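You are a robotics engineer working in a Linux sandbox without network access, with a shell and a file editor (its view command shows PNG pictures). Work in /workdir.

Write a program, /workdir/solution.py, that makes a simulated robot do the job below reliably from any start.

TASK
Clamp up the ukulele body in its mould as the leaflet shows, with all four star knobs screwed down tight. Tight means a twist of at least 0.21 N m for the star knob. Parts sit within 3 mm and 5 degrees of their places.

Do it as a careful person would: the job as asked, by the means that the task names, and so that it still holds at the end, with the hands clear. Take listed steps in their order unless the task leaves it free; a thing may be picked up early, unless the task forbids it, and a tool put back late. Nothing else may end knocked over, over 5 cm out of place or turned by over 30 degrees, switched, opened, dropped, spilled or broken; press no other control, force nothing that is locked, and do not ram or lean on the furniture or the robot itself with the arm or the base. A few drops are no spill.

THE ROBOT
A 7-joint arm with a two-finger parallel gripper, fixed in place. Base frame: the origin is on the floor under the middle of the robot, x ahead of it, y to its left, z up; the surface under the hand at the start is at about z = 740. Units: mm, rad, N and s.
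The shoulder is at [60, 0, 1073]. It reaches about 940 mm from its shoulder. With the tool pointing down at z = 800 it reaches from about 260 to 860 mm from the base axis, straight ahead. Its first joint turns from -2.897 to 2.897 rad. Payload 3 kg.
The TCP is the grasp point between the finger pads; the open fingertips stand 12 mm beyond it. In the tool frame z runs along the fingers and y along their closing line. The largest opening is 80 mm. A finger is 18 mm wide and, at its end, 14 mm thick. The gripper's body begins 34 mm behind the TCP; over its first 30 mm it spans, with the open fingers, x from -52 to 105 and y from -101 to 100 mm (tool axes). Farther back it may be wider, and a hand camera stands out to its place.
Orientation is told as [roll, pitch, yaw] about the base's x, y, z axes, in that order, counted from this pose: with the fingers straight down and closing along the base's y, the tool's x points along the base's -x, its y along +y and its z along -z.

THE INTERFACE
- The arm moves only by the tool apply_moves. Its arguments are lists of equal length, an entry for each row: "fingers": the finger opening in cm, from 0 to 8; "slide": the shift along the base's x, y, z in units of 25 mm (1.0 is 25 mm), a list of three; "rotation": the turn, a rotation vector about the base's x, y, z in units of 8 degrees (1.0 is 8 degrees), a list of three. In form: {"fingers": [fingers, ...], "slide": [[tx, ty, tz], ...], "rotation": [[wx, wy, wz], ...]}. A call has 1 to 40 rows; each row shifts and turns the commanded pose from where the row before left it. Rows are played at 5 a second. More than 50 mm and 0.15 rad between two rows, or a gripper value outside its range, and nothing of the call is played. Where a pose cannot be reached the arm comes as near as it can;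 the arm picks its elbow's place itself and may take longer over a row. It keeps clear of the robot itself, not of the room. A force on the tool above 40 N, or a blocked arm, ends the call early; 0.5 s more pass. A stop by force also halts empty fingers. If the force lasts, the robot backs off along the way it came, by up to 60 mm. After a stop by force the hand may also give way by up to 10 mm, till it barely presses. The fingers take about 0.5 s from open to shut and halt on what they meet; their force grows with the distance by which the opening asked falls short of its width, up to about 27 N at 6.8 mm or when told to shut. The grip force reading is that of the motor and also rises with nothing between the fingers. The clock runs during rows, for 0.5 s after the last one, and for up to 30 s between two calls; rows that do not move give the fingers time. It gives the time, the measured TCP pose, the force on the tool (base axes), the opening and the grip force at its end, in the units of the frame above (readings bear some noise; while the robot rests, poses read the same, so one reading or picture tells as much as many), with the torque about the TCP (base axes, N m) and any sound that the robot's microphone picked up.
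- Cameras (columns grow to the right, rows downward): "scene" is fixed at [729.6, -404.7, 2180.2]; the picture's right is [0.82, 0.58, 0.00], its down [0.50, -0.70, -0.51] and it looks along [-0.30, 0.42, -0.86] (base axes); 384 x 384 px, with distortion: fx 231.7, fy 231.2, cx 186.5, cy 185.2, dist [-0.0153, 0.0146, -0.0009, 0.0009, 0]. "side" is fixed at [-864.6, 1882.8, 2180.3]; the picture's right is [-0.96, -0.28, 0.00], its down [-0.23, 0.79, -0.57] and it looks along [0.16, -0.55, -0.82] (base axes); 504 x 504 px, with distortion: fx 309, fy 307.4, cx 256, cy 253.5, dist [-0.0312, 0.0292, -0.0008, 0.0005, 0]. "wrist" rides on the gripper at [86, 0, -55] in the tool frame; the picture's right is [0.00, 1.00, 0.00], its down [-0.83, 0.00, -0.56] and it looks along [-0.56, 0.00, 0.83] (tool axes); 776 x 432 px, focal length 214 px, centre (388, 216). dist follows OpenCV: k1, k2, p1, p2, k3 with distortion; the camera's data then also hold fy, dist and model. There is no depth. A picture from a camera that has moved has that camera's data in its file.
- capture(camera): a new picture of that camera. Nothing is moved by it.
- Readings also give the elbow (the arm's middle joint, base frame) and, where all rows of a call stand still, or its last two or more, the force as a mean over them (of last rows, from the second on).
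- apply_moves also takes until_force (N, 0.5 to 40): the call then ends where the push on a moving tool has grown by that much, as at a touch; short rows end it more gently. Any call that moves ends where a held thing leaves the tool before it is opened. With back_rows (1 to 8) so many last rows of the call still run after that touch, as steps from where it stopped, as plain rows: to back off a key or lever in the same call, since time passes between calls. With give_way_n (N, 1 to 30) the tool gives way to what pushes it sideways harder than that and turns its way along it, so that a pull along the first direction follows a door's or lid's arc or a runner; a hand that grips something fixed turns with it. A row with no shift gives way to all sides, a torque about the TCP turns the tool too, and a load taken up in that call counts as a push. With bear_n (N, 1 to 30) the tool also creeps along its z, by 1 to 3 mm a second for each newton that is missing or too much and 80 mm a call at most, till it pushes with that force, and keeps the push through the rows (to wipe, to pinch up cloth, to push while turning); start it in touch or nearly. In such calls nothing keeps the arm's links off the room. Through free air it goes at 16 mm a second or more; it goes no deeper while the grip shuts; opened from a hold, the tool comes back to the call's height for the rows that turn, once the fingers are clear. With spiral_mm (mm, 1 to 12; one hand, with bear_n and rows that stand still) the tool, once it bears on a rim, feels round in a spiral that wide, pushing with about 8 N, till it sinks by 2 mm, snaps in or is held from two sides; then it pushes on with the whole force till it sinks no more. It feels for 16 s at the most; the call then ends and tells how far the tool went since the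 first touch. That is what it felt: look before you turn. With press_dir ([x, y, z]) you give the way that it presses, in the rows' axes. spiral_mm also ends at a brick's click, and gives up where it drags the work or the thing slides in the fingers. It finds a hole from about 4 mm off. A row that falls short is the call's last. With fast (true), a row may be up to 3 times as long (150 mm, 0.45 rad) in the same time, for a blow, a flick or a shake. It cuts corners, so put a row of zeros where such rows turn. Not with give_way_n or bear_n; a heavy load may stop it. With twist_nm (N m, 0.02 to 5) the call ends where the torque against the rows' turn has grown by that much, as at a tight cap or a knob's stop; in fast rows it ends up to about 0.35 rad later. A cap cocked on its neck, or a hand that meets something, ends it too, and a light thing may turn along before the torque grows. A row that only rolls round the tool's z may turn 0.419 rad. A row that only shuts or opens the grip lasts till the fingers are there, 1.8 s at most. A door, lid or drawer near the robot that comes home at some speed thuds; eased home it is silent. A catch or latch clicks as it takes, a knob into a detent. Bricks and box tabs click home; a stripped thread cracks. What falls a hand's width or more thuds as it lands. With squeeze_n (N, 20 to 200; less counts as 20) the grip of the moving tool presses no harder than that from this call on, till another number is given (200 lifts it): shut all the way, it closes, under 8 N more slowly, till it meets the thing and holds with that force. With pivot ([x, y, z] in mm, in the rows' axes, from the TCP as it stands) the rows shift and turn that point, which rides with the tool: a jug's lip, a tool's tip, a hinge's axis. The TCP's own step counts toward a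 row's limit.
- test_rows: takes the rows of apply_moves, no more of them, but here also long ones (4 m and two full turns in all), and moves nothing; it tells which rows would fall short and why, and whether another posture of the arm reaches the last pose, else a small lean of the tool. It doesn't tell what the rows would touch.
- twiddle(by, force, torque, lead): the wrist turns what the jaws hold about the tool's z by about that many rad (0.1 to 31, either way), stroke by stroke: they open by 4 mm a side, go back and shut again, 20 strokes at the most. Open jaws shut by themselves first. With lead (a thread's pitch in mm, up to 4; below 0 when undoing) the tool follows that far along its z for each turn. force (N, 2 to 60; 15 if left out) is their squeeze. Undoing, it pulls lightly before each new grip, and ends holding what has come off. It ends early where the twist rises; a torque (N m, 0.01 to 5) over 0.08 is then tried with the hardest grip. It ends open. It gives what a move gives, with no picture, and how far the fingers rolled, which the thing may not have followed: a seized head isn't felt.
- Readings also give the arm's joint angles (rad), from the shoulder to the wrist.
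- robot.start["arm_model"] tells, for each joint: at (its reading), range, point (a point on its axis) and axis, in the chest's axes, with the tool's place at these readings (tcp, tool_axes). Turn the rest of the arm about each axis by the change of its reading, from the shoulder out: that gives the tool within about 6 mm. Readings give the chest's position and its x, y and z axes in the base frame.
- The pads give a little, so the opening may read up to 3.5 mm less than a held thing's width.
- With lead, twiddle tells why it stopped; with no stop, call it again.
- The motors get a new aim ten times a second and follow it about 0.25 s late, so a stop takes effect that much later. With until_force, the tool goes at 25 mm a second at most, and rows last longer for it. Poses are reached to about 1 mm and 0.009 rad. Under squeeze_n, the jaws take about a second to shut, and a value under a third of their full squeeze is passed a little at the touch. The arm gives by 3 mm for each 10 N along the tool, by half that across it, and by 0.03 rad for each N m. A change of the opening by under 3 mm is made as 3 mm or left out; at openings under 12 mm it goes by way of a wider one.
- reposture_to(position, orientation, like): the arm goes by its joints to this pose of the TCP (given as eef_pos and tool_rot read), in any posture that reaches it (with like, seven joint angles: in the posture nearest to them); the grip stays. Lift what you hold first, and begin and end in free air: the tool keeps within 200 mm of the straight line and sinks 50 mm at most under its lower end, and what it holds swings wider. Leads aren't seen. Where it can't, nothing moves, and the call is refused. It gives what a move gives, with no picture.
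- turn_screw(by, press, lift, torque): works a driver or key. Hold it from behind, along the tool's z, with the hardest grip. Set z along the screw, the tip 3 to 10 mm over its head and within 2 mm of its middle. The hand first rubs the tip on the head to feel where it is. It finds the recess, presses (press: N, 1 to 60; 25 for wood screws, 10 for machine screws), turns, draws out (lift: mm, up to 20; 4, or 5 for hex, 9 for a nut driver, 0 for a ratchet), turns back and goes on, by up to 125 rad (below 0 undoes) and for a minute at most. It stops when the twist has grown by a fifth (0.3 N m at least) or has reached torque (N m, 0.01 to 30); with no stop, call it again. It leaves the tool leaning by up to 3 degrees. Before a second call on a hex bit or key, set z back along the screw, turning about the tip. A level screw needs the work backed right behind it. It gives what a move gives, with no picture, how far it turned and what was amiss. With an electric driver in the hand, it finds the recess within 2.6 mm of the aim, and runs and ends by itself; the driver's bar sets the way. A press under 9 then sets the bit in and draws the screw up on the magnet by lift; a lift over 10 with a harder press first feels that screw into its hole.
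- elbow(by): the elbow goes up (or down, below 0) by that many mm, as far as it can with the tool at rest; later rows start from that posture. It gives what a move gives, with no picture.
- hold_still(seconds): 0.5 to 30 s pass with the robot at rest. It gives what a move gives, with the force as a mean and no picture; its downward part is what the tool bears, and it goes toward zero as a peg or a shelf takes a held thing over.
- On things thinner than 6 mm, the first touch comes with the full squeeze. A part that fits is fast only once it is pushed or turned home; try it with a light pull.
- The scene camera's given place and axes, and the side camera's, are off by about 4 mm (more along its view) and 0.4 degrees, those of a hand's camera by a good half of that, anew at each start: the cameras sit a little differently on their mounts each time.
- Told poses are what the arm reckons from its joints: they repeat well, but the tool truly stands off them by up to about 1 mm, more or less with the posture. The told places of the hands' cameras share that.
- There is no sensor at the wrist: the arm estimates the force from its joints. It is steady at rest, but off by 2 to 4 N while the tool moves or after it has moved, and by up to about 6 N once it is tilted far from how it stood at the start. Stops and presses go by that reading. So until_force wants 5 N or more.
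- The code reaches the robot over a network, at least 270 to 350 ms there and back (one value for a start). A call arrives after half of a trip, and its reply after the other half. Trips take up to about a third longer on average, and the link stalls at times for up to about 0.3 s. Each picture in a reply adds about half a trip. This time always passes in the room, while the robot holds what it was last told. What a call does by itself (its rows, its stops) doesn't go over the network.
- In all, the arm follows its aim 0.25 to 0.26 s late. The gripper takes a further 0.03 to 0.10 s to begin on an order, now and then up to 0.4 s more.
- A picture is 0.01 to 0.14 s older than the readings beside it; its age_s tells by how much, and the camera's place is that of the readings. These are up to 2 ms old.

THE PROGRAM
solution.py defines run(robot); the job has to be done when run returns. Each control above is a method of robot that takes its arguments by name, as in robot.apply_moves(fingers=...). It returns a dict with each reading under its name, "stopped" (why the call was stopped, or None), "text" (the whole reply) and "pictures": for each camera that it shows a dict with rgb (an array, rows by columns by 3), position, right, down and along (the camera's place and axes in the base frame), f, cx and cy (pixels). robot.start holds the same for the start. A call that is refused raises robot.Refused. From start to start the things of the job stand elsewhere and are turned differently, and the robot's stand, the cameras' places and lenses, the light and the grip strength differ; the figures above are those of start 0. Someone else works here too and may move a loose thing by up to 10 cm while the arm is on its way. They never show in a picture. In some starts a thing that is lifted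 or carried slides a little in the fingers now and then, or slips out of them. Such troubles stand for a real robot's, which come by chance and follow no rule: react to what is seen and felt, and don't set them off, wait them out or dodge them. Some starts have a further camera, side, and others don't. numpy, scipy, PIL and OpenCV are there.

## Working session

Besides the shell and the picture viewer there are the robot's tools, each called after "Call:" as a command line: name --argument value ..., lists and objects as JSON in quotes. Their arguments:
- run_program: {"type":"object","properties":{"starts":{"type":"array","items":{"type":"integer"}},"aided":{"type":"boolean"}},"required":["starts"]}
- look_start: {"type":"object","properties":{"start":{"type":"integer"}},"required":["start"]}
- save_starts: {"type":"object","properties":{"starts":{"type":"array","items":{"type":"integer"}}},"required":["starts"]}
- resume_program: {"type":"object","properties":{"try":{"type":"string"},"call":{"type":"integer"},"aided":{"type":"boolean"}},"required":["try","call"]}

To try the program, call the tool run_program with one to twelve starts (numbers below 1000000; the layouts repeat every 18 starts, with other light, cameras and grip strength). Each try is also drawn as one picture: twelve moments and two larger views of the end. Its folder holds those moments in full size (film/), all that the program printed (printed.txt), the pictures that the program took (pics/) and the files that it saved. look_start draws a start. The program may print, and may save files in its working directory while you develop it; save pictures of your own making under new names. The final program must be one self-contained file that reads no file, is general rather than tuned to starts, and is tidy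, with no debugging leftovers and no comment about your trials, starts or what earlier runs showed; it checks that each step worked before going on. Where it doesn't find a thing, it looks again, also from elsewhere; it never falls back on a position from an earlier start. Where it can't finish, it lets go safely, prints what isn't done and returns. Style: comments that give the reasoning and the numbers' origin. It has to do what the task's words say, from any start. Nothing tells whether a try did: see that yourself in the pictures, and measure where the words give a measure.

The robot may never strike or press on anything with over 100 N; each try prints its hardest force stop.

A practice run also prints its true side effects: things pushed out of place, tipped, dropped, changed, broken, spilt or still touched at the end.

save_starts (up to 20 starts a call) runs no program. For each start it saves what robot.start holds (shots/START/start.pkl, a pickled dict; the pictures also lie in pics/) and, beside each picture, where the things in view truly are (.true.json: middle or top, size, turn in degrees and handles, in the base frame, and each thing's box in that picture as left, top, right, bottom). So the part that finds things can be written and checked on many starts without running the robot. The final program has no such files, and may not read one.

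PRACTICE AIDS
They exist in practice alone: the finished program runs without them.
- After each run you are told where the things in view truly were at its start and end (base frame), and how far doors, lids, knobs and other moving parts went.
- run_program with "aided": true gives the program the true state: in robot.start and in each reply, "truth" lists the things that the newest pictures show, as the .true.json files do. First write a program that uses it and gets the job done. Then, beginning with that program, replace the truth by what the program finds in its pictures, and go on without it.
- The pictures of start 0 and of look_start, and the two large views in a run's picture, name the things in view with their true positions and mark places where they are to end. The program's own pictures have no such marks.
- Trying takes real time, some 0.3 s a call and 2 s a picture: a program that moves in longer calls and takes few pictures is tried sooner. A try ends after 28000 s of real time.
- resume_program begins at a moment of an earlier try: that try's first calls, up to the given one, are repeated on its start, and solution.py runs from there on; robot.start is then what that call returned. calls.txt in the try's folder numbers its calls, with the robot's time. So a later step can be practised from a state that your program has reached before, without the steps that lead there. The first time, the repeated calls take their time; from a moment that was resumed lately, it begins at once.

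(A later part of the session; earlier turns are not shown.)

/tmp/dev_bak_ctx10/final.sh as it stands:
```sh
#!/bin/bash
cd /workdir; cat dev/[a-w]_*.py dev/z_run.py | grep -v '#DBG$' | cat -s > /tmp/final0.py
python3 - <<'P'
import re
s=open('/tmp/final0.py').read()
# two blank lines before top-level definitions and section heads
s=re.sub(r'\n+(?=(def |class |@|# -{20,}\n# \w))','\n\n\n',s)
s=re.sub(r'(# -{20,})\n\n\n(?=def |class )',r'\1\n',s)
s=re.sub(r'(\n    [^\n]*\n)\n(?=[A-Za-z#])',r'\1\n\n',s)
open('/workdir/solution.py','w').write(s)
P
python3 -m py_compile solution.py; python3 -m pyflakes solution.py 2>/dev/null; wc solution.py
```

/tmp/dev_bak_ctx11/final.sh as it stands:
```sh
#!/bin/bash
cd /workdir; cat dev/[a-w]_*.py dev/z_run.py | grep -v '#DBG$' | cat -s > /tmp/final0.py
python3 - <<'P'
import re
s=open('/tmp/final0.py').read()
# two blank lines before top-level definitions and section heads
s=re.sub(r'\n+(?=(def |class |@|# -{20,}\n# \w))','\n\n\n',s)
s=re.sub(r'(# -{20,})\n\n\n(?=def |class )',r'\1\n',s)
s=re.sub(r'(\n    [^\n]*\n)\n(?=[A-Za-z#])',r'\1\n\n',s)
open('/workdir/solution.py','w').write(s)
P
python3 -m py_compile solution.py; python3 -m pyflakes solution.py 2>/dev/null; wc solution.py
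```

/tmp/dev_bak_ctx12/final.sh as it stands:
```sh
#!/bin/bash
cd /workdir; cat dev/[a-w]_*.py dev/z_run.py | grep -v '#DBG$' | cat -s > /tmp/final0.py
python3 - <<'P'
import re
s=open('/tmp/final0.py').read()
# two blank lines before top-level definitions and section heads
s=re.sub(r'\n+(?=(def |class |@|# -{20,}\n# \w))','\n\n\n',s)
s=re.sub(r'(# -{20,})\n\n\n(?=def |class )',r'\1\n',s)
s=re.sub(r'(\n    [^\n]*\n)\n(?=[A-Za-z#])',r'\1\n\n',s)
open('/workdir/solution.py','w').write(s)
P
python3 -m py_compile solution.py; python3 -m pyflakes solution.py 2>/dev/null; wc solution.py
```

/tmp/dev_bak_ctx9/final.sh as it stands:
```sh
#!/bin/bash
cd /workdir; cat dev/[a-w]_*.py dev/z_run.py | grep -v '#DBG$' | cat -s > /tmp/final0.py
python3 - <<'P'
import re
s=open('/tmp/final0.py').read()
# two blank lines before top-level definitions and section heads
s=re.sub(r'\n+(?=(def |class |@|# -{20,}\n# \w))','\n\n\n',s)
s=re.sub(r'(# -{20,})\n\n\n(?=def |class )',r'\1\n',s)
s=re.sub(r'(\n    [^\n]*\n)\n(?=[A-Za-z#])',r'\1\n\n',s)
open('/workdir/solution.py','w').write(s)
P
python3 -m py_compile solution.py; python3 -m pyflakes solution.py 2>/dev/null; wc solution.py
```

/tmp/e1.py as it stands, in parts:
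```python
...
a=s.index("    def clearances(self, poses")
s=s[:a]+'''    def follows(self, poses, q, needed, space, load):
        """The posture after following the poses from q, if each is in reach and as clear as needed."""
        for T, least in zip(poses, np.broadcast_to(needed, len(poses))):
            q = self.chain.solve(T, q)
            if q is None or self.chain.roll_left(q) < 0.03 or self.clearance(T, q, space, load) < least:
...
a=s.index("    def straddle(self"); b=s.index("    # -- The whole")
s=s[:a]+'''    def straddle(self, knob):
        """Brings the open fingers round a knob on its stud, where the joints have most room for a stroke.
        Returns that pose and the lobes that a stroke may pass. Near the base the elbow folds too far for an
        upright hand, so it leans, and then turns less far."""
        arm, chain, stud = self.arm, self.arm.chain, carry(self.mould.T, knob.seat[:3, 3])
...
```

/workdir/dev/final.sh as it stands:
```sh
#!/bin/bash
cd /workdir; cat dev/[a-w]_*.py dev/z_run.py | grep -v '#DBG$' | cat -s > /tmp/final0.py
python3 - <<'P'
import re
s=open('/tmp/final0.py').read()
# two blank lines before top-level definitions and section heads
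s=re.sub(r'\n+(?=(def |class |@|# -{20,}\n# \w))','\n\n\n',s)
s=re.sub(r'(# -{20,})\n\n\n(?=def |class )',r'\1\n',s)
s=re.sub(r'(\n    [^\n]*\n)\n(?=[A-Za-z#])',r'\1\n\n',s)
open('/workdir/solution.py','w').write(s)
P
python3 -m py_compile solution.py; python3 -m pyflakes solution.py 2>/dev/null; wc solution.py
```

```bash
cd /workdir; awk 'length>120 && !/#DBG/{print FILENAME": "FNR}' dev/[a-w]_*.py; dev/final.sh; sed -n 1,350p solution.py
```

```text
  2216  16393 120884 solution.py
"""Clamps up a ukulele body in its mould, in the order of the leaflet: two sides, neck and tail block,
waist spreader, three braces, soundboard, two clamp bars, four washers and four star knobs.

Everything is found with the hand's camera, by fitting the kit's shapes to the edges in its pictures.
Each part is looked at before it is taken, in the fingers, and in its seat. One that has been moved or
has fallen is searched for, and one that lies badly is set down and taken anew till it stands upright.
The knobs are screwed down crosswise till each holds back a twist well above the 0.21 N m asked for.
"""
import contextlib
import functools
import itertools

import cv2
import numpy as np
from scipy.interpolate import CubicSpline
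from scipy.spatial import KDTree
from scipy.spatial.distance import cdist
from scipy.spatial.transform import Rotation


# ----------------------------------------------------------------------------
# Poses: 4 x 4 matrices, mm and rad
# ----------------------------------------------------------------------------
X, Y, Z = np.eye(3)
DOWN = np.diag([-1.0, 1.0, -1.0])       # the tool's axes when tool_rot reads zero
CORNERS = np.array(list(itertools.product((False, True), repeat=3)))
deg = np.radians


def unit(v):
    v = np.asarray(v, float)
    return v / np.maximum(np.linalg.norm(v, axis=-1, keepdims=True), 1e-12)


def rot(vector):
    return Rotation.from_rotvec(vector).as_matrix()


def rotvec(R):
    axis, cosine = np.array([R[2, 1] - R[1, 2], R[0, 2] - R[2, 0], R[1, 0] - R[0, 1]]) / 2, (R.trace() - 1) / 2
    sine = np.sqrt(axis @ axis) + 1e-15
    # The short cut saves much time in planning, but loses its digits near half a turn.
    return axis * np.arctan2(sine, cosine) / sine if cosine > -0.9 else Rotation.from_matrix(R).as_rotvec()


def squared(axes):
    """The rotation nearest to three rounded axes."""
    u, _, vt = np.linalg.svd(axes)
    return u @ vt


def pose(p=(0, 0, 0), R=None):
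    T = np.eye(4)
    T[:3, 3] = p
    if R is not None:
        T[:3, :3] = R
    return T


def flat(x, y, z, yaw=0.0):
    return pose((x, y, z), rot(Z * yaw))


def inv(T):
    return pose(-T[:3, :3].T @ T[:3, 3], T[:3, :3].T)


def carry(T, points):
    return np.asarray(points, float) @ T[:3, :3].T + T[:3, 3]


def shifted(T, by):
    return pose(T[:3, 3] + by, T[:3, :3])


def raised(T, by):
    return shifted(T, Z * by)


def nudged(T, step):
    """T after a shift step[:3] and a turn step[3:] about its own origin."""
    return pose(T[:3, 3] + step[:3], rot(step[3:]) @ T[:3, :3])


def gap(A, B):
    """The step that takes pose A to pose B."""
    return np.concatenate([B[:3, 3] - A[:3, 3], rotvec(B[:3, :3] @ A[:3, :3].T)])


def apart(A, B):
    """Distance and angle between two poses."""
    step = gap(A, B)
    return np.linalg.norm(step[:3]), np.linalg.norm(step[3:])


def yaw_of(T):
    return np.arctan2(T[1, 0], T[0, 0])


def wrap(angle):
    return (angle + np.pi) % (2 * np.pi) - np.pi


# ----------------------------------------------------------------------------
# Shapes: every thing is a stack of prisms
# ----------------------------------------------------------------------------
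def circle(x, y, diameter, n=16):
    a = np.arange(n) * 2 * np.pi / n
    return np.c_[x + diameter / 2 * np.cos(a), y + diameter / 2 * np.sin(a)]


def rectangle(x0, x1, y0, y1):
    return np.array([[x0, y0], [x1, y0], [x1, y1], [x0, y1]], float)


def anticlockwise(ring):
    ring = np.asarray(ring, float)
    nxt = np.roll(ring, -1, 0)
    return ring if np.sum(ring[:, 0] * nxt[:, 1] - ring[:, 1] * nxt[:, 0]) > 0 else ring[::-1]


class Prism:
    """An outline with holes, drawn up from z0 to z1. `lines` names the edges worth
    looking for in a picture: t(op), b(ottom), u(pright)."""

    def __init__(self, outline, z0, z1, holes=(), lines="tbu"):
        rings = [anticlockwise(outline)] + [anticlockwise(h)[::-1] for h in holes]
        self.z0, self.z1, self.lines = z0, z1, lines
        self.a = np.vstack(rings)
        self.d = np.vstack([np.roll(r, -1, 0) - r for r in rings])
        self.length = np.linalg.norm(self.d, axis=1)
        self.normal = unit(self.d[:, ::-1] * [1, -1])
        first = np.cumsum([0] + [len(r) for r in rings])
        self.before = np.concatenate([np.roll(np.arange(len(r)), 1) + k for r, k in zip(rings, first)])
        self.sharp = np.sum(self.normal * self.normal[self.before], 1) < np.cos(deg(50))
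        self.low, self.high = np.r_[self.a.min(0), z0], np.r_[self.a.max(0), z1]
        self.middle = (self.low + self.high) / 2

    def along_outline(self, spacing):
        ends = np.cumsum(self.length)
        count = max(4, int(ends[-1] / spacing))
        s = (np.arange(count) + 0.5) * ends[-1] / count
        k = np.searchsorted(ends, s)
        return self.a[k] + self.d[k] * (1 - (ends[k] - s) / self.length[k])[:, None], k

    def edges(self, eye, spacing):
        """Points on the edges that face the eye, their directions, the way out of the
        body at each, and whether it lies on the contour (only one of its faces shows)."""
        facing = np.sum((eye[:2] - self.a) * self.normal, 1) > 0
        xy, k = self.along_outline(spacing)
        rows = [np.zeros((0, 10))]
        for letter, z, up in (("t", self.z1, 1), ("b", self.z0, -1)):
            if letter in self.lines:
                cap = (eye[2] - z) * up > 0
                one = np.ones(len(k))
                row = np.c_[xy, z * one, unit(self.d[k]), 0 * one, self.normal[k], up * one, facing[k] != cap]
                rows.append(row[facing[k] | cap])
        if "u" in self.lines:
            contour = facing != facing[self.before]
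            count = max(2, int((self.z1 - self.z0) / spacing))
            z = self.z0 + (np.arange(count) + 0.5) / count * (self.z1 - self.z0)
            for i in np.flatnonzero(contour | (facing & self.sharp)):
                out = unit(self.normal[i] + self.normal[self.before[i]])
                row = np.tile(np.r_[self.a[i], 0, Z, out, 0, contour[i]], (count, 1))
                row[:, 2] = z
                rows.append(row)
        return np.vstack(rows)

    def covers(self, xy):
        """Which points lie within the outline (even-odd rule)."""
        dy = xy[:, None, 1] - self.a[:, 1]
        across = (dy < 0) != (dy < self.d[:, 1])
        slope = self.d[:, 0] / np.where(self.d[:, 1] == 0, 1, self.d[:, 1])
        return np.sum(across & (xy[:, None, 0] < self.a[:, 0] + dy * slope), 1) % 2 == 1

    def depths(self, points):
        """How deep in the prism those of the points lie that are in it."""
        points = points[np.all((points > self.low) & (points < self.high), 1)]
        points = points[self.covers(points[:, :2])]
        away = points[:, None, :2] - self.a
        along = np.clip(np.sum(away * self.d, 2) / self.length ** 2, 0, 1)
        sideways = np.linalg.norm(away - along[..., None] * self.d, axis=2).min(1)
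        return np.min([sideways, points[:, 2] - self.z0, self.z1 - points[:, 2]], 0)

    def hides(self, points, eye):
        """Which points the prism hides from the eye."""
        ray = eye - points
        ray[np.abs(ray) < 1e-9] = 1e-9
        t0, t1 = (self.low - points) / ray, (self.high - points) / ray
        enter, leave = np.minimum(t0, t1).max(1), np.maximum(t0, t1).min(1)
        hidden = np.zeros(len(points), bool)
        near = np.flatnonzero((leave > np.maximum(enter, 0)) & (enter < 1))
        if len(near):
            p, r = points[near], ray[near]
            wx, wy = self.a[:, 0] - p[:, :1], self.a[:, 1] - p[:, 1:2]
            det = r[:, :1] * self.d[:, 1] - r[:, 1:2] * self.d[:, 0] + 1e-12
            t = (wx * self.d[:, 1] - wy * self.d[:, 0]) / det
            s = (wx * r[:, 1:2] - wy * r[:, :1]) / det
            z = p[:, 2:] + t * r[:, 2:]
            wall = (t > 0) & (t < 1) & (s >= 0) & (s <= 1) & (z > self.z0) & (z < self.z1)
            middle = (np.maximum(enter[near], 0) + np.minimum(leave[near], 1)) / 2
            hidden[near] = wall.any(1) | self.covers((p + r * middle[:, None])[:, :2])
        return hidden

    def skin(self, spacing=10.0):
        """Points all over the prism, by default closer together than a fingertip is wide."""
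        xy = np.vstack([self.along_outline(min(spacing, 4))[0], self.a[self.sharp]])
        heights = np.linspace(self.z0, self.z1, int((self.z1 - self.z0) / spacing) + 2)
        cell = min(spacing, 7)
        grid = np.mgrid[self.low[0]:self.high[0]:cell, self.low[1]:self.high[1]:cell].reshape(2, -1).T
        layers = [(xy, z) for z in heights] + [(grid[self.covers(grid)], z) for z in (self.z0, self.z1)]
        return np.vstack([np.c_[xy, np.full(len(xy), z)] for xy, z in layers])


def box(x0, x1, y0, y1, z0, z1, **more):
    return Prism(rectangle(x0, x1, y0, y1), z0, z1, **more)


def brick(dx, dy, dz, **more):
    return box(-dx / 2, dx / 2, -dy / 2, dy / 2, -dz / 2, dz / 2, **more)


def hidden_by(bodies, points, eye):
    """Which points any of the (prisms, pose) pairs hides from the eye."""
    hidden = np.zeros(len(points), bool)
    for prisms, T in bodies:
        back = inv(T)
        local, local_eye = carry(back, points), carry(back, eye)
        for prism in prisms:
            hidden |= prism.hides(local, local_eye)
    return hidden


class Thing:
    """A shape and the pose at which it was last seen or left (None where that isn't known).
    `screen` is the shape with which it hides other things; it is `done` when it is in its final place."""

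    def __init__(self, name, shape, T=None, screen=None, done=False):
        self.name, self.shape, self.T, self.done = name, shape, T, done
        self.screen = shape if screen is None else screen
        self.skin = np.vstack([prism.skin() for prism in shape])
        self.low, self.high = self.skin.min(0), self.skin.max(0)

    def bottom(self, T):
        return carry(T, self.skin)[:, 2].min()


# ----------------------------------------------------------------------------
# The kit, as measured from pictures. The mould's frame has its origin under the
# mould's middle at floor level, y towards TAIL and x towards the clamp bars.
# A part's own origin is its middle; sides and soundboard share the cavity's x, y.
# ----------------------------------------------------------------------------
BENCH, BOARD, FLOOR, RIM = 740.0, 752.7, 762.4, 798.2      # tops of bench, workboard, cavity floor, mould
PIN_TOP, RIM_PIN_TOP, STUD_TOP = 776.4, 823.0, 846.0
THREAD, PITCH = 5.7, 1.0      # a knob slips down its M6 stud to this height above its seat
SIDE_TOP = FLOOR + 50
BAR_TOP = SIDE_TOP + 2.5 + 16
LEDGES = np.array([FLOOR, RIM, SIDE_TOP + 2.5, BAR_TOP])      # where a thing may come to lie in or on the mould
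BOARD_X, BOARD_Y = (-138.0, 232.0), 460.0
STUDS = [(x, y) for y in (56.0, -74.0) for x in (103.0, -103.0)]
NECK_PIN, TAIL_PIN, WAIST_PINS, RIM_PINS = -100.1, 104.1, -26.4, 134.0
# Half of the cavity's outline, from neck to tail.
CAVITY_POINTS = [(0, -117.2), (19.9, -116.4), (39.6, -111.5), (52.9, -102.9), (60.3, -89.9), (62.2, -77),
                 (60.3, -61.2), (54.4, -44.3), (51.1, -25), (54.7, -8.3), (64.7, 8), (76.3, 26.8), (83.2, 44.6),
                 (84.7, 60), (81.9, 78), (72.3, 95.4), (57.3, 107.3), (39.8, 113.6), (20, 116.6), (0, 117.2)]
POCKETS = [(50.6, -80.0), (43.2, -8.0), (73.3, 55.0)]      # inner end (x) and middle (y) of each


def body_outline(outwards=0.0, n=48):
    """The cavity's outline moved outwards; points 0 to n are its +x half."""
    half = np.array(CAVITY_POINTS, float)
    loop = np.vstack([half, half[-2::-1] * [-1, 1]])
    t = np.r_[0, np.cumsum(np.linalg.norm(np.diff(loop, axis=0), axis=1))]
    spline, s = CubicSpline(t, loop, bc_type="periodic"), np.linspace(0, t[-1], 2 * n, endpoint=False)
    return spline(s) + outwards * unit(spline(s, 1))[:, ::-1] * [1, -1]


def mould_shape():
    cavity = body_outline()
    shape = [Prism(rectangle(-118, 118, -152, 152), BOARD, RIM, holes=[cavity], lines="t"),
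             Prism(cavity, BOARD, FLOOR, lines="")]
    shape += [Prism(circle(x, y, 6, 8), RIM, STUD_TOP, lines="u") for x, y in STUDS]
    shape += [Prism(circle(0, y, 6, 8), RIM, RIM_PIN_TOP, lines="") for y in (-RIM_PINS, RIM_PINS)]
    pins = [(0, NECK_PIN), (0, TAIL_PIN), (25, WAIST_PINS), (-25, WAIST_PINS)]
    return shape + [Prism(circle(x, y, 4, 8), FLOOR, PIN_TOP, lines="") for x, y in pins]


def side_shape(hand):
    """A bent side for the +x (hand 1) or -x (hand -1) half: 2.4 thick, 0.5 inside the cavity."""
    outer, inner = body_outline(-0.5)[:49], body_outline(-2.9)[:49]
    outer[[0, -1], 0] = inner[[0, -1], 0] = 0.5
    shape = [Prism(np.vstack([outer, inner[::-1]]) * [hand, 1], -25, 25)]
    for x, y in POCKETS:
        for y0, y1, top in ((y - 7.5, y - 4, 23.9), (y + 4, y + 7.5, 23.9), (y - 4, y + 4, 14.4)):
            wall = np.interp([y0, y1], inner[:, 1], inner[:, 0]) + 0.5
            outline = np.array([[x, y0], [wall[0], y0], [wall[1], y1], [x, y1]])
            shape.append(Prism(outline * [hand, 1], 8.2, top, lines="t" if top > 20 else ""))
    return shape


def soundboard_shape():
    half = body_outline(1.2)[:49]
    half = half[half[:, 0] > 15]
    half = np.vstack([[12, -145], [12, -118.1], half, [12, 118.1], [12, 145]])
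    holes = [circle(0, -44, 44, 28), circle(0, RIM_PINS, 6.6, 12), circle(0, -RIM_PINS, 6.6, 12)]
    return [Prism(np.vstack([half, half[::-1] * [-1, 1]]), -1.25, 1.25, holes=holes, lines="t")]


MOULD = mould_shape()
WORKBOARD = [box(*BOARD_X, -BOARD_Y, BOARD_Y, BENCH, BOARD)]
SOUNDBOARD = soundboard_shape()
BAR = [brick(234, 24, 16, holes=[circle(-103, 0, 7.8, 12), circle(103, 0, 7.8, 12)])]
WASHER = [Prism(circle(0, 0, 22, 24), -1.5, 1.5, holes=[circle(0, 0, 6.6, 12)], lines="t")]

NECK_BLOCK = [brick(43.6, 21.7, 49, holes=[circle(0, 0, 6.6, 12)])]
TAIL_BLOCK = [brick(35.8, 14, 49, holes=[circle(0, 0, 6.4, 12)])]
SPREADER = [brick(95.6, 18.6, 24, holes=[circle(x, 0, 7, 12) for x in (-25, 25)])]
LOBES = 13.6 + 1.6 * np.cos(np.arange(36) * np.pi / 3)      # six lobes, one of them on the x axis
KNOB = [Prism(circle(0, 0, 2, 36) * LOBES[:, None], -2, 9.5, holes=[circle(0, 0, 6.2, 12)]),
        Prism(circle(0, 0, 15.2), -9.5, -2, holes=[circle(0, 0, 6.2, 12)], lines="bu")]


# The hand, in the tool's frame. Its shadow is drawn a little large, to mask it in pictures.
HAND_SHADOW_FRAME = pose(R=np.c_[Y, Z, X])


def hand_shadow(opening):
    finger = np.array([[-1, 13], [15.5, 13], [16, -6], [30, -26], [32, -60], [4, -60], [4, -28], [8, -22],
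                       [6, -10], [-1, -10]]) + [opening / 2, 0]
    return [Prism(finger, -10.5, 10.5), Prism(finger * [-1, 1], -10.5, 10.5), box(-104, 104, -100, -34, -22, 22)]


# The workboard has fixed rests for bars, braces, soundboard and washers. Those of the soundboard
# are drawn 1.5 low, because a fingertip has to come right down to one of them.
BAR_HOMES = [flat(x, 0, 786.7, np.pi / 2) for x in (157, 209)]
WASHER_HOMES = [flat(-58 + 70 * k, 382, 764.2) for k in range(4)]
RESTS = ([box(x - 17, x + 17, y - 8, y + 8, BOARD, 778.7, lines="t") for x in (157, 209) for y in (-70, 70)]
         + [box(x - 4, x + 4, -440, -416, BOARD, 760.8, lines="t") for x in (-81, 15, 112.5, 181.5)]
         + [box(135, 159, y - 4, y + 4, BOARD, 760.8, lines="t") for y in (-375, -315)]
         + [box(x - 5, x + 5, 233, 303, BOARD, 765.1, lines="t") for x in (-38, 62)]
         + [Prism(circle(*T[:2, 3], 10), BOARD, 762.7, lines="t") for T in WASHER_HOMES])


# The leaflet is an A3 card that leans back at 62 degrees on a prop. It is a prism on its side:
# LEAFLET_FRAME takes it to a level frame under the middle of its foot, x towards its back.
LEAFLET = [Prism([[0, 2.5], [1, 2], [140, 264], [139, 264.5]], -210, 210),
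           Prism([[2, 2], [190, 0], [140, 262]], -209, 209, lines="")]
LEAFLET_FRAME = pose(R=np.c_[X, Z, -Y])
```

```bash
cd /workdir; sed -n '1,/^class Space/p' dev/e_arm.py; sed -n '/^class Arm/,$p' dev/e_arm.py
```

```text
# ----------------------------------------------------------------------------
# The arm: what it reaches, what it would touch, and how it is moved
# ----------------------------------------------------------------------------
class Trouble(Exception):
    """A step didn't go as meant."""


class Dropped(Trouble):
    """The part has left the fingers."""


class Stuck(Trouble):
    """Trying again won't help."""


class Chain:
    """The arm's joints, from robot.start["arm_model"]."""

    def __init__(self, start):
        model = start["arm_model"]
        chest = pose(start["chest position"], np.array(start["chest axes"]).T)
        self.rest, self.range = np.array(model["at"]), np.array(model["range"])
        self.point = carry(chest, model["point"])
        self.axis = unit(model["axis"]) @ chest[:3, :3].T
        self.tool = chest @ pose(model["tcp"], squared(np.array(model["tool_axes"]).T))
        self.twist = np.zeros((7, 4, 4))
        self.twist[:, :3] = [np.c_[np.cross(np.eye(3), a), np.cross(p, a)] for p, a in zip(self.point, self.axis)]
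        self.shoulder, elbow, wrist = self.point[[0, 3, 5]]
        self.span = np.linalg.norm(elbow - self.shoulder) + np.linalg.norm(wrist - elbow)
        self.wrist = carry(inv(self.tool), wrist)

    def slack(self, tools):
        """How far the arm is from full stretch at these poses. The wrist stands off the tool's axis,
        on whichever side the shoulder is."""
        x, y, z = np.einsum("...ij,...i->j...", tools[..., :3, :3], self.shoulder - tools[..., :3, 3])
        return self.span - np.hypot(z - self.wrist[2], np.hypot(x, y) - np.hypot(*self.wrist[:2]))

    def forward(self, q):
        """The tool's pose, and each joint's point and axis."""
        turn = (q - self.rest)[:, None, None]
        links = np.eye(4) + np.sin(turn) * self.twist + (1 - np.cos(turn)) * (self.twist @ self.twist)
        for k in range(1, 7):
            links[k] = links[k - 1] @ links[k]
        points, axes = (links[:, :3, :3] @ np.dstack([self.point, self.axis])).transpose(2, 0, 1)
        return links[6] @ self.tool, points + links[:, :3, 3], axes

    def solve(self, T, q, lift=0.0):
        """Joint angles near q that reach T, or None. `lift` draws the elbow up on the way. A joint at
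        its stop is left out, which near the base swings the elbow aside, as the robot does too.
        The last joint's stops are left to the caller."""
        low, high = np.vstack([self.range[:6] + [0.02, -0.02], [-np.inf, np.inf]]).T
        damping, elbow = 50 * np.eye(6), np.eye(7)[2]
        for _ in range(50):
            tool, points, axes = self.forward(q)
            error = gap(tool, T) * [1, 1, 1, 200, 200, 200]      # a rad counts as 200 mm
            if error @ error < 0.25:
                return q
            J, free = np.vstack([np.cross(axes, tool[:3, 3] - points).T, 200 * axes.T]), np.ones(7)
            for _ in range(2):
                inverse = (J * free).T @ np.linalg.inv((J * free) @ J.T + damping)
                step = inverse @ error - lift * free.min() * q[2] * (elbow - inverse[2] @ J)
                free = free * ~((q <= low) & (step < 0) | (q >= high) & (step > 0))
                if free.all():
                    break
            q = np.clip(q + step / max(1, np.abs(step).max() / 0.4), low, high)

    def roll_left(self, q):
        """How far the last joint is from its nearer stop."""
        return min(q[6] - self.range[6, 0], self.range[6, 1] - q[6])

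    def fold_left(self, q):
        """How far the elbow is from being folded up to its stop."""
        return self.range[3, 1] - q[3]

    def posture(self, T):
        """The elbow-up posture for T, or None. Where the elbow has to swing aside it may go either way, so
        both must do, and not by over 1.25 rad. The last joint keeps some play for an elbow that strays."""
        if self.slack(T) < 0:
            return None
        bearing = np.arctan2(T[1, 3], T[0, 3] - self.shoulder[0])
        for swing in (0.3, -0.3):
            q = np.array([bearing - swing, 0.4, swing, 1.8, 0, 0.94, 0])
            q[6] = rotvec(self.forward(q)[0][:3, :3].T @ T[:3, :3])[2]
            q = self.solve(T, q, lift=0.5)
            if q is None:
                return None
            q[6] = self.range[6].mean() + wrap(q[6] - self.range[6].mean())
            if self.roll_left(q) < 0.25 or self.fold_left(q) < 0.03 and abs(q[2]) > 1.25:
                return None
            if self.fold_left(q) > 0.1:
                break
        return q

    def direct(self, start, end):
        """Whether the robot would go straight in the joints' angles between two postures. It seeks a way
        of its own where the tool would stray by 200 mm or sink by 50."""
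        points = np.array([self.forward(q)[0][:3, 3] for q in np.linspace(start, end, 30)])
        strays = cdist(points, np.linspace(points[0], points[-1], 30)).min(1).max()
        return strays < 150 and points[:, 2].min() > points[[0, -1], 2].min() - 35

    def balls(self, q):
        """Wrist and forearm as balls (x, y, z, radius); the forearm bulges along the wrist's axis."""
        _, points, axes = self.forward(q)
        back = unit(points[3] - points[5])
        sizes = ((0, 0, 60), (0, 65, 55), (0, -65, 55), (80, 50, 55), (80, -50, 55), (170, 0, 75), (270, 0, 70))
        return np.array([np.r_[points[5] + along * back + aside * axes[5], radius] for along, aside, radius in sizes])


def hand_boxes(opening):
    """The hand as rounded boxes (x0, x1, y0, y1, z0, z1, radius) in the tool's frame."""
    half = opening / 2
    finger = [(9, 14, -6, 12), (10, 22, -17, -6), (10.5, 28, -34, -17)]      # half width, thickness, z0, z1
    return np.array([(-x, x, half, half + y, z0, z1, 0) for x, y, z0, z1 in finger]
                    + [(-x, x, -half - y, -half, z0, z1, 0) for x, y, z0, z1 in finger]
                    + [(-19, 19, -96, 96, -58, -39, 5), (-26, 26, -97, 97, -100, -62, 7),      # body
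                       (-52, 0, -20, 20, -85, -45, 0), (21, 89, 0, 0, -63, -63, 17),           # its lug, the camera
                       (-30, 30, -40, 40, -130, -130, 35), (0, 0, 0, 0, -215, -150, 52)])      # flange, last joint


def nearest(points, boxes):
    """How near the points come to the rounded boxes."""
    out = np.maximum(np.maximum(boxes[:, 0:6:2] - points[:, None], points[:, None] - boxes[:, 1:6:2]), 0)
    return np.min(np.sqrt(np.einsum("ijk,ijk->ij", out, out)) - boxes[:, 6], initial=np.inf)


class Space:
class Arm:
    def __init__(self, robot):
        self.robot, self.chain = robot, Chain(robot.start)
        self.note(robot.start)
        self.aim, self.fingers = self.tool, 80.0      # what the robot was last told
        picture = robot.start["pictures"]["wrist"]
        self.mount = Mount(picture, self.tool)
        self.first_view = View(picture, self.tool, self.opening, self.mount)

    def note(self, reply):
        self.tool = pose(reply["eef_pos"], Rotation.from_euler("xyz", reply["tool_rot"]).as_matrix() @ DOWN)
        self.joints, self.force = np.array(reply["joint angles"]), np.array(reply["force"])
        self.opening, self.reply = reply["opening"], reply

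    def rest(self):
        """Waits for the arm to settle: the wrist still turns a little after a move's reply."""
        self.note(self.robot.hold_still(seconds=0.5))

    def look(self):
        self.rest()
        return View(self.robot.capture(camera="wrist")["pictures"]["wrist"], self.tool, self.opening, self.mount)

    def play(self, poses, **options):
        """Goes through the poses, a row each. Returns why the robot stopped short, if it did."""
        for first in range(0, len(poses), 40):
            rows = poses[first:first + 40]
            steps = np.array([gap(A, B) for A, B in zip([self.aim] + rows, rows)])
            slide, rotation = (steps[:, :3] / 25).tolist(), (steps[:, 3:] / deg(8)).tolist()
            fingers = [self.fingers / 10] * len(rows)
            self.note(self.robot.apply_moves(fingers=fingers, slide=slide, rotation=rotation, **options))
            self.aim = rows[-1]
            if self.reply["stopped"]:
                return self.halted()

    def halted(self):
        """Why the last call was stopped, if it was. The robot's aim is then where it stands."""
        stopped = self.reply["stopped"]
        if stopped:
            self.aim = self.tool
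            if "left the tool" in stopped:
                raise Dropped("a part slipped from the fingers")
        return stopped

    def glide(self, poses):
        """Moves through free air."""
        self.landed(self.play(poses + poses[-1:] * 2))

    def landed(self, stopped):
        off, turned = apart(self.aim, self.tool)
        # A landing has a lasting error of up to 1.5 mm and a chance one of 0.3 mm. Later steps
        # are counted from where the arm truly got, less some of the chance.
        self.aim = nudged(self.aim, gap(self.aim, self.tool) * (1 if off > 0.8 or turned > 0.006 else 0.6))
        if stopped or off > 6 or turned > 0.05:
            raise Trouble(stopped or "the arm didn't get where it was sent")

    def line(self, goal, pace=20.0):
        self.glide(between(self.aim, goal, pace))

    def creep(self, goal, pace=3.0):
        """Moves till it touches something: 8 N is twice the error of the force reading."""
        return self.play(between(self.aim, goal, pace), until_force=8)

    def set_fingers(self, opening):
        self.fingers = opening
        self.play([self.aim])

    def follows(self, poses, q, needed, space, load):
        """The posture after following the poses from q, if each is in reach and as clear as needed."""
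        for T, least in zip(poses, np.broadcast_to(needed, len(poses))):
            q = self.chain.solve(T, q)
            if q is None or self.chain.roll_left(q) < 0.03 or self.clearance(T, q, space, load) < least:
                return None
        return q

    def clearance(self, T, q, space, load):
        return min(space.hand_clear(T, max(self.opening, self.fingers)), space.balls_clear(self.chain.balls(q)),
                   space.thing_clear(load, T @ load.held) if load else space.ROOMY)

    def routes(self, goal, end, space, load):
        """Ways to the goal, lowest first, that go straight up, across and straight down: the rows up, the
        posture after them, the two ends of the way across, the rows down and the clearance that these need."""
        start = self.aim
        at_start, at_goal = self.clearance(start, self.joints, space, load), self.clearance(goal, end, space, load)
        for least, rise in itertools.product((6, 0.5), (0, 25, 55, 90, 140, 210)):
            A, B = (raised(T, max(start[2, 3], goal[2, 3]) + rise - T[2, 3]) for T in (start, goal))
            up = between(start, A)
            q = self.follows(up, self.joints, min(least, at_start - 1), space, load)
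            if q is not None:
                yield up, q, B, between(B, goal), min(least, at_goal - 1)

    def by_rows(self, goal, end, space, load, inwards):
        """Rows to the goal, with the way across clear by 12 mm and bowed towards the robot by `inwards`,
        and the posture that they end in."""
        for (up, q, B, down, needed), spin in itertools.product(self.routes(goal, end, space, load), (0, 2 * np.pi)):
            across = between(up[-1], B, spin=spin)
            bow = inwards * np.sin(np.pi * np.arange(1, len(across) + 1) / len(across))
            across = [shifted(T, -by * unit(T[:3, 3] * [1, 1, 0])) for T, by in zip(across, bow)]
            across = [T for a, b in zip(up[-1:] + across, across) for T in between(a, b, 40)]
            last = self.follows(across + down, q, [12] * (len(across) - 1) + [needed] * (len(down) + 1), space, load)
            if last is not None:
                return up + across + down, last
        return None, None

    def hop(self, end, T):
        """Goes straight in the joints' angles to a posture with the tool at T, and tells whether it got there.
        A way that the robot wouldn't keep to, or refuses, is made in halves."""
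        if self.chain.direct(self.joints, end):
            angles = Rotation.from_matrix(T[:3, :3] @ DOWN).as_euler("xyz")
            with contextlib.suppress(self.robot.Refused):
                self.note(self.robot.reposture_to(position=T[:3, 3].tolist(), orientation=angles.tolist(),
                                                  like=end.tolist()))
                say('  hopped', self.joints - end, gap(T, self.tool) * DEG)  #DBG
                self.aim = T
                self.landed(self.halted())
                return True
        say('  HALVED', self.joints, end, self.chain.direct(self.joints, end))  #DBG
        middle = (self.joints + end) / 2
        return np.abs(end - middle).max() > 0.2 and self.hop(middle, self.chain.forward(middle)[0]) and self.hop(end, T)

    def by_joints(self, goal, end, space, load, wide):
        """Goes to the goal, across by the joints, if that way is clear, and direct or allowed to swing `wide`.
        Tells whether it did."""
        for up, q, B, down, needed in self.routes(goal, end, space, load):
            over = self.follows(between(goal, B), end, needed, space, load)
            if over is None or not (wide or self.chain.direct(q, over)):
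                continue
            postures = np.linspace(q, over, int(np.abs(over - q).max() / 0.06) + 2)
            if all(self.clearance(self.chain.forward(posture)[0], posture, space, load) > 15 for posture in postures):
                say('  hop', q, over, 'WIDE' * wide)  #DBG
                self.glide(up)
                if not self.hop(over, B):
                    return False
                self.glide(down)
                return True
        return False

    def travel(self, goal, space, load=None):
        """Goes to the goal by a clear way, and tells whether there was one. In rows the robot picks its own
        elbow and wrist, which wind up from move to move. Where they would end far from the posture that
        the plans expect, or can't follow, it goes by its joints."""
        end = self.chain.posture(goal)
        if end is None:
            return False
        rows, last = self.by_rows(goal, end, space, load, 0)
        if (rows is None or np.abs(last - end).max() > 0.7) and self.by_joints(goal, end, space, load, False):
            return True
        # A bow leads round the leaflet, or round the robot's own base.
        for inwards in (0, 130, -80):
            rows, _ = self.by_rows(goal, end, space, load, inwards)
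            if rows:
                self.glide(rows)
                return True
        return self.by_joints(goal, end, space, load, True)
```

```bash
cd /workdir; grep -n "say(\|DBG\|DEG\|pickle\|open(" solution.py | head; python3 - <<'P'
import ast,builtins,re
s=open('/workdir/solution.py').read(); t=ast.parse(s)
defined=set(dir(builtins)); used={}
for n in ast.walk(t):
    if isinstance(n,(ast.FunctionDef,ast.ClassDef)): defined.add(n.name)
    elif isinstance(n,ast.arg): defined.add(n.arg)
    elif isinstance(n,ast.alias): defined.add((n.asname or n.name).split('.')[0])
    elif isinstance(n,ast.ExceptHandler) and n.name: defined.add(n.name)
    elif isinstance(n,ast.Name):
        if isinstance(n.ctx,ast.Store): defined.add(n.id)
        else: used[n.id]=n.lineno
print('undefined',{k:v for k,v in used.items() if k not in defined})
# unused definitions and locals
for n in ast.walk(t):
    if isinstance(n,(ast.FunctionDef,ast.ClassDef)) and len(re.findall(r'\b'+n.name+r'\b',s))<2: print('unused def',n.name)
    if isinstance(n,ast.FunctionDef):
        st={x.id for x in ast.walk(n) if isinstance(x,ast.Name) and isinstance(x.ctx,ast.Store)}|{a.arg for a in n.args.args}
        ld={x.id for x in ast.walk(n) if isinstance(x,ast.Name) and isinstance(x.ctx,ast.Load)}
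        if st-ld-{'_','self'}: print('unused local',n.name,st-ld-{'_','self'})
for n in t.body:
    if isinstance(n,ast.Assign):
        for x in ast.walk(n.targets[0]):
            if isinstance(x,ast.Name) and x.id not in used: print('unused const',x.id)
P
```

```text
undefined {}
```

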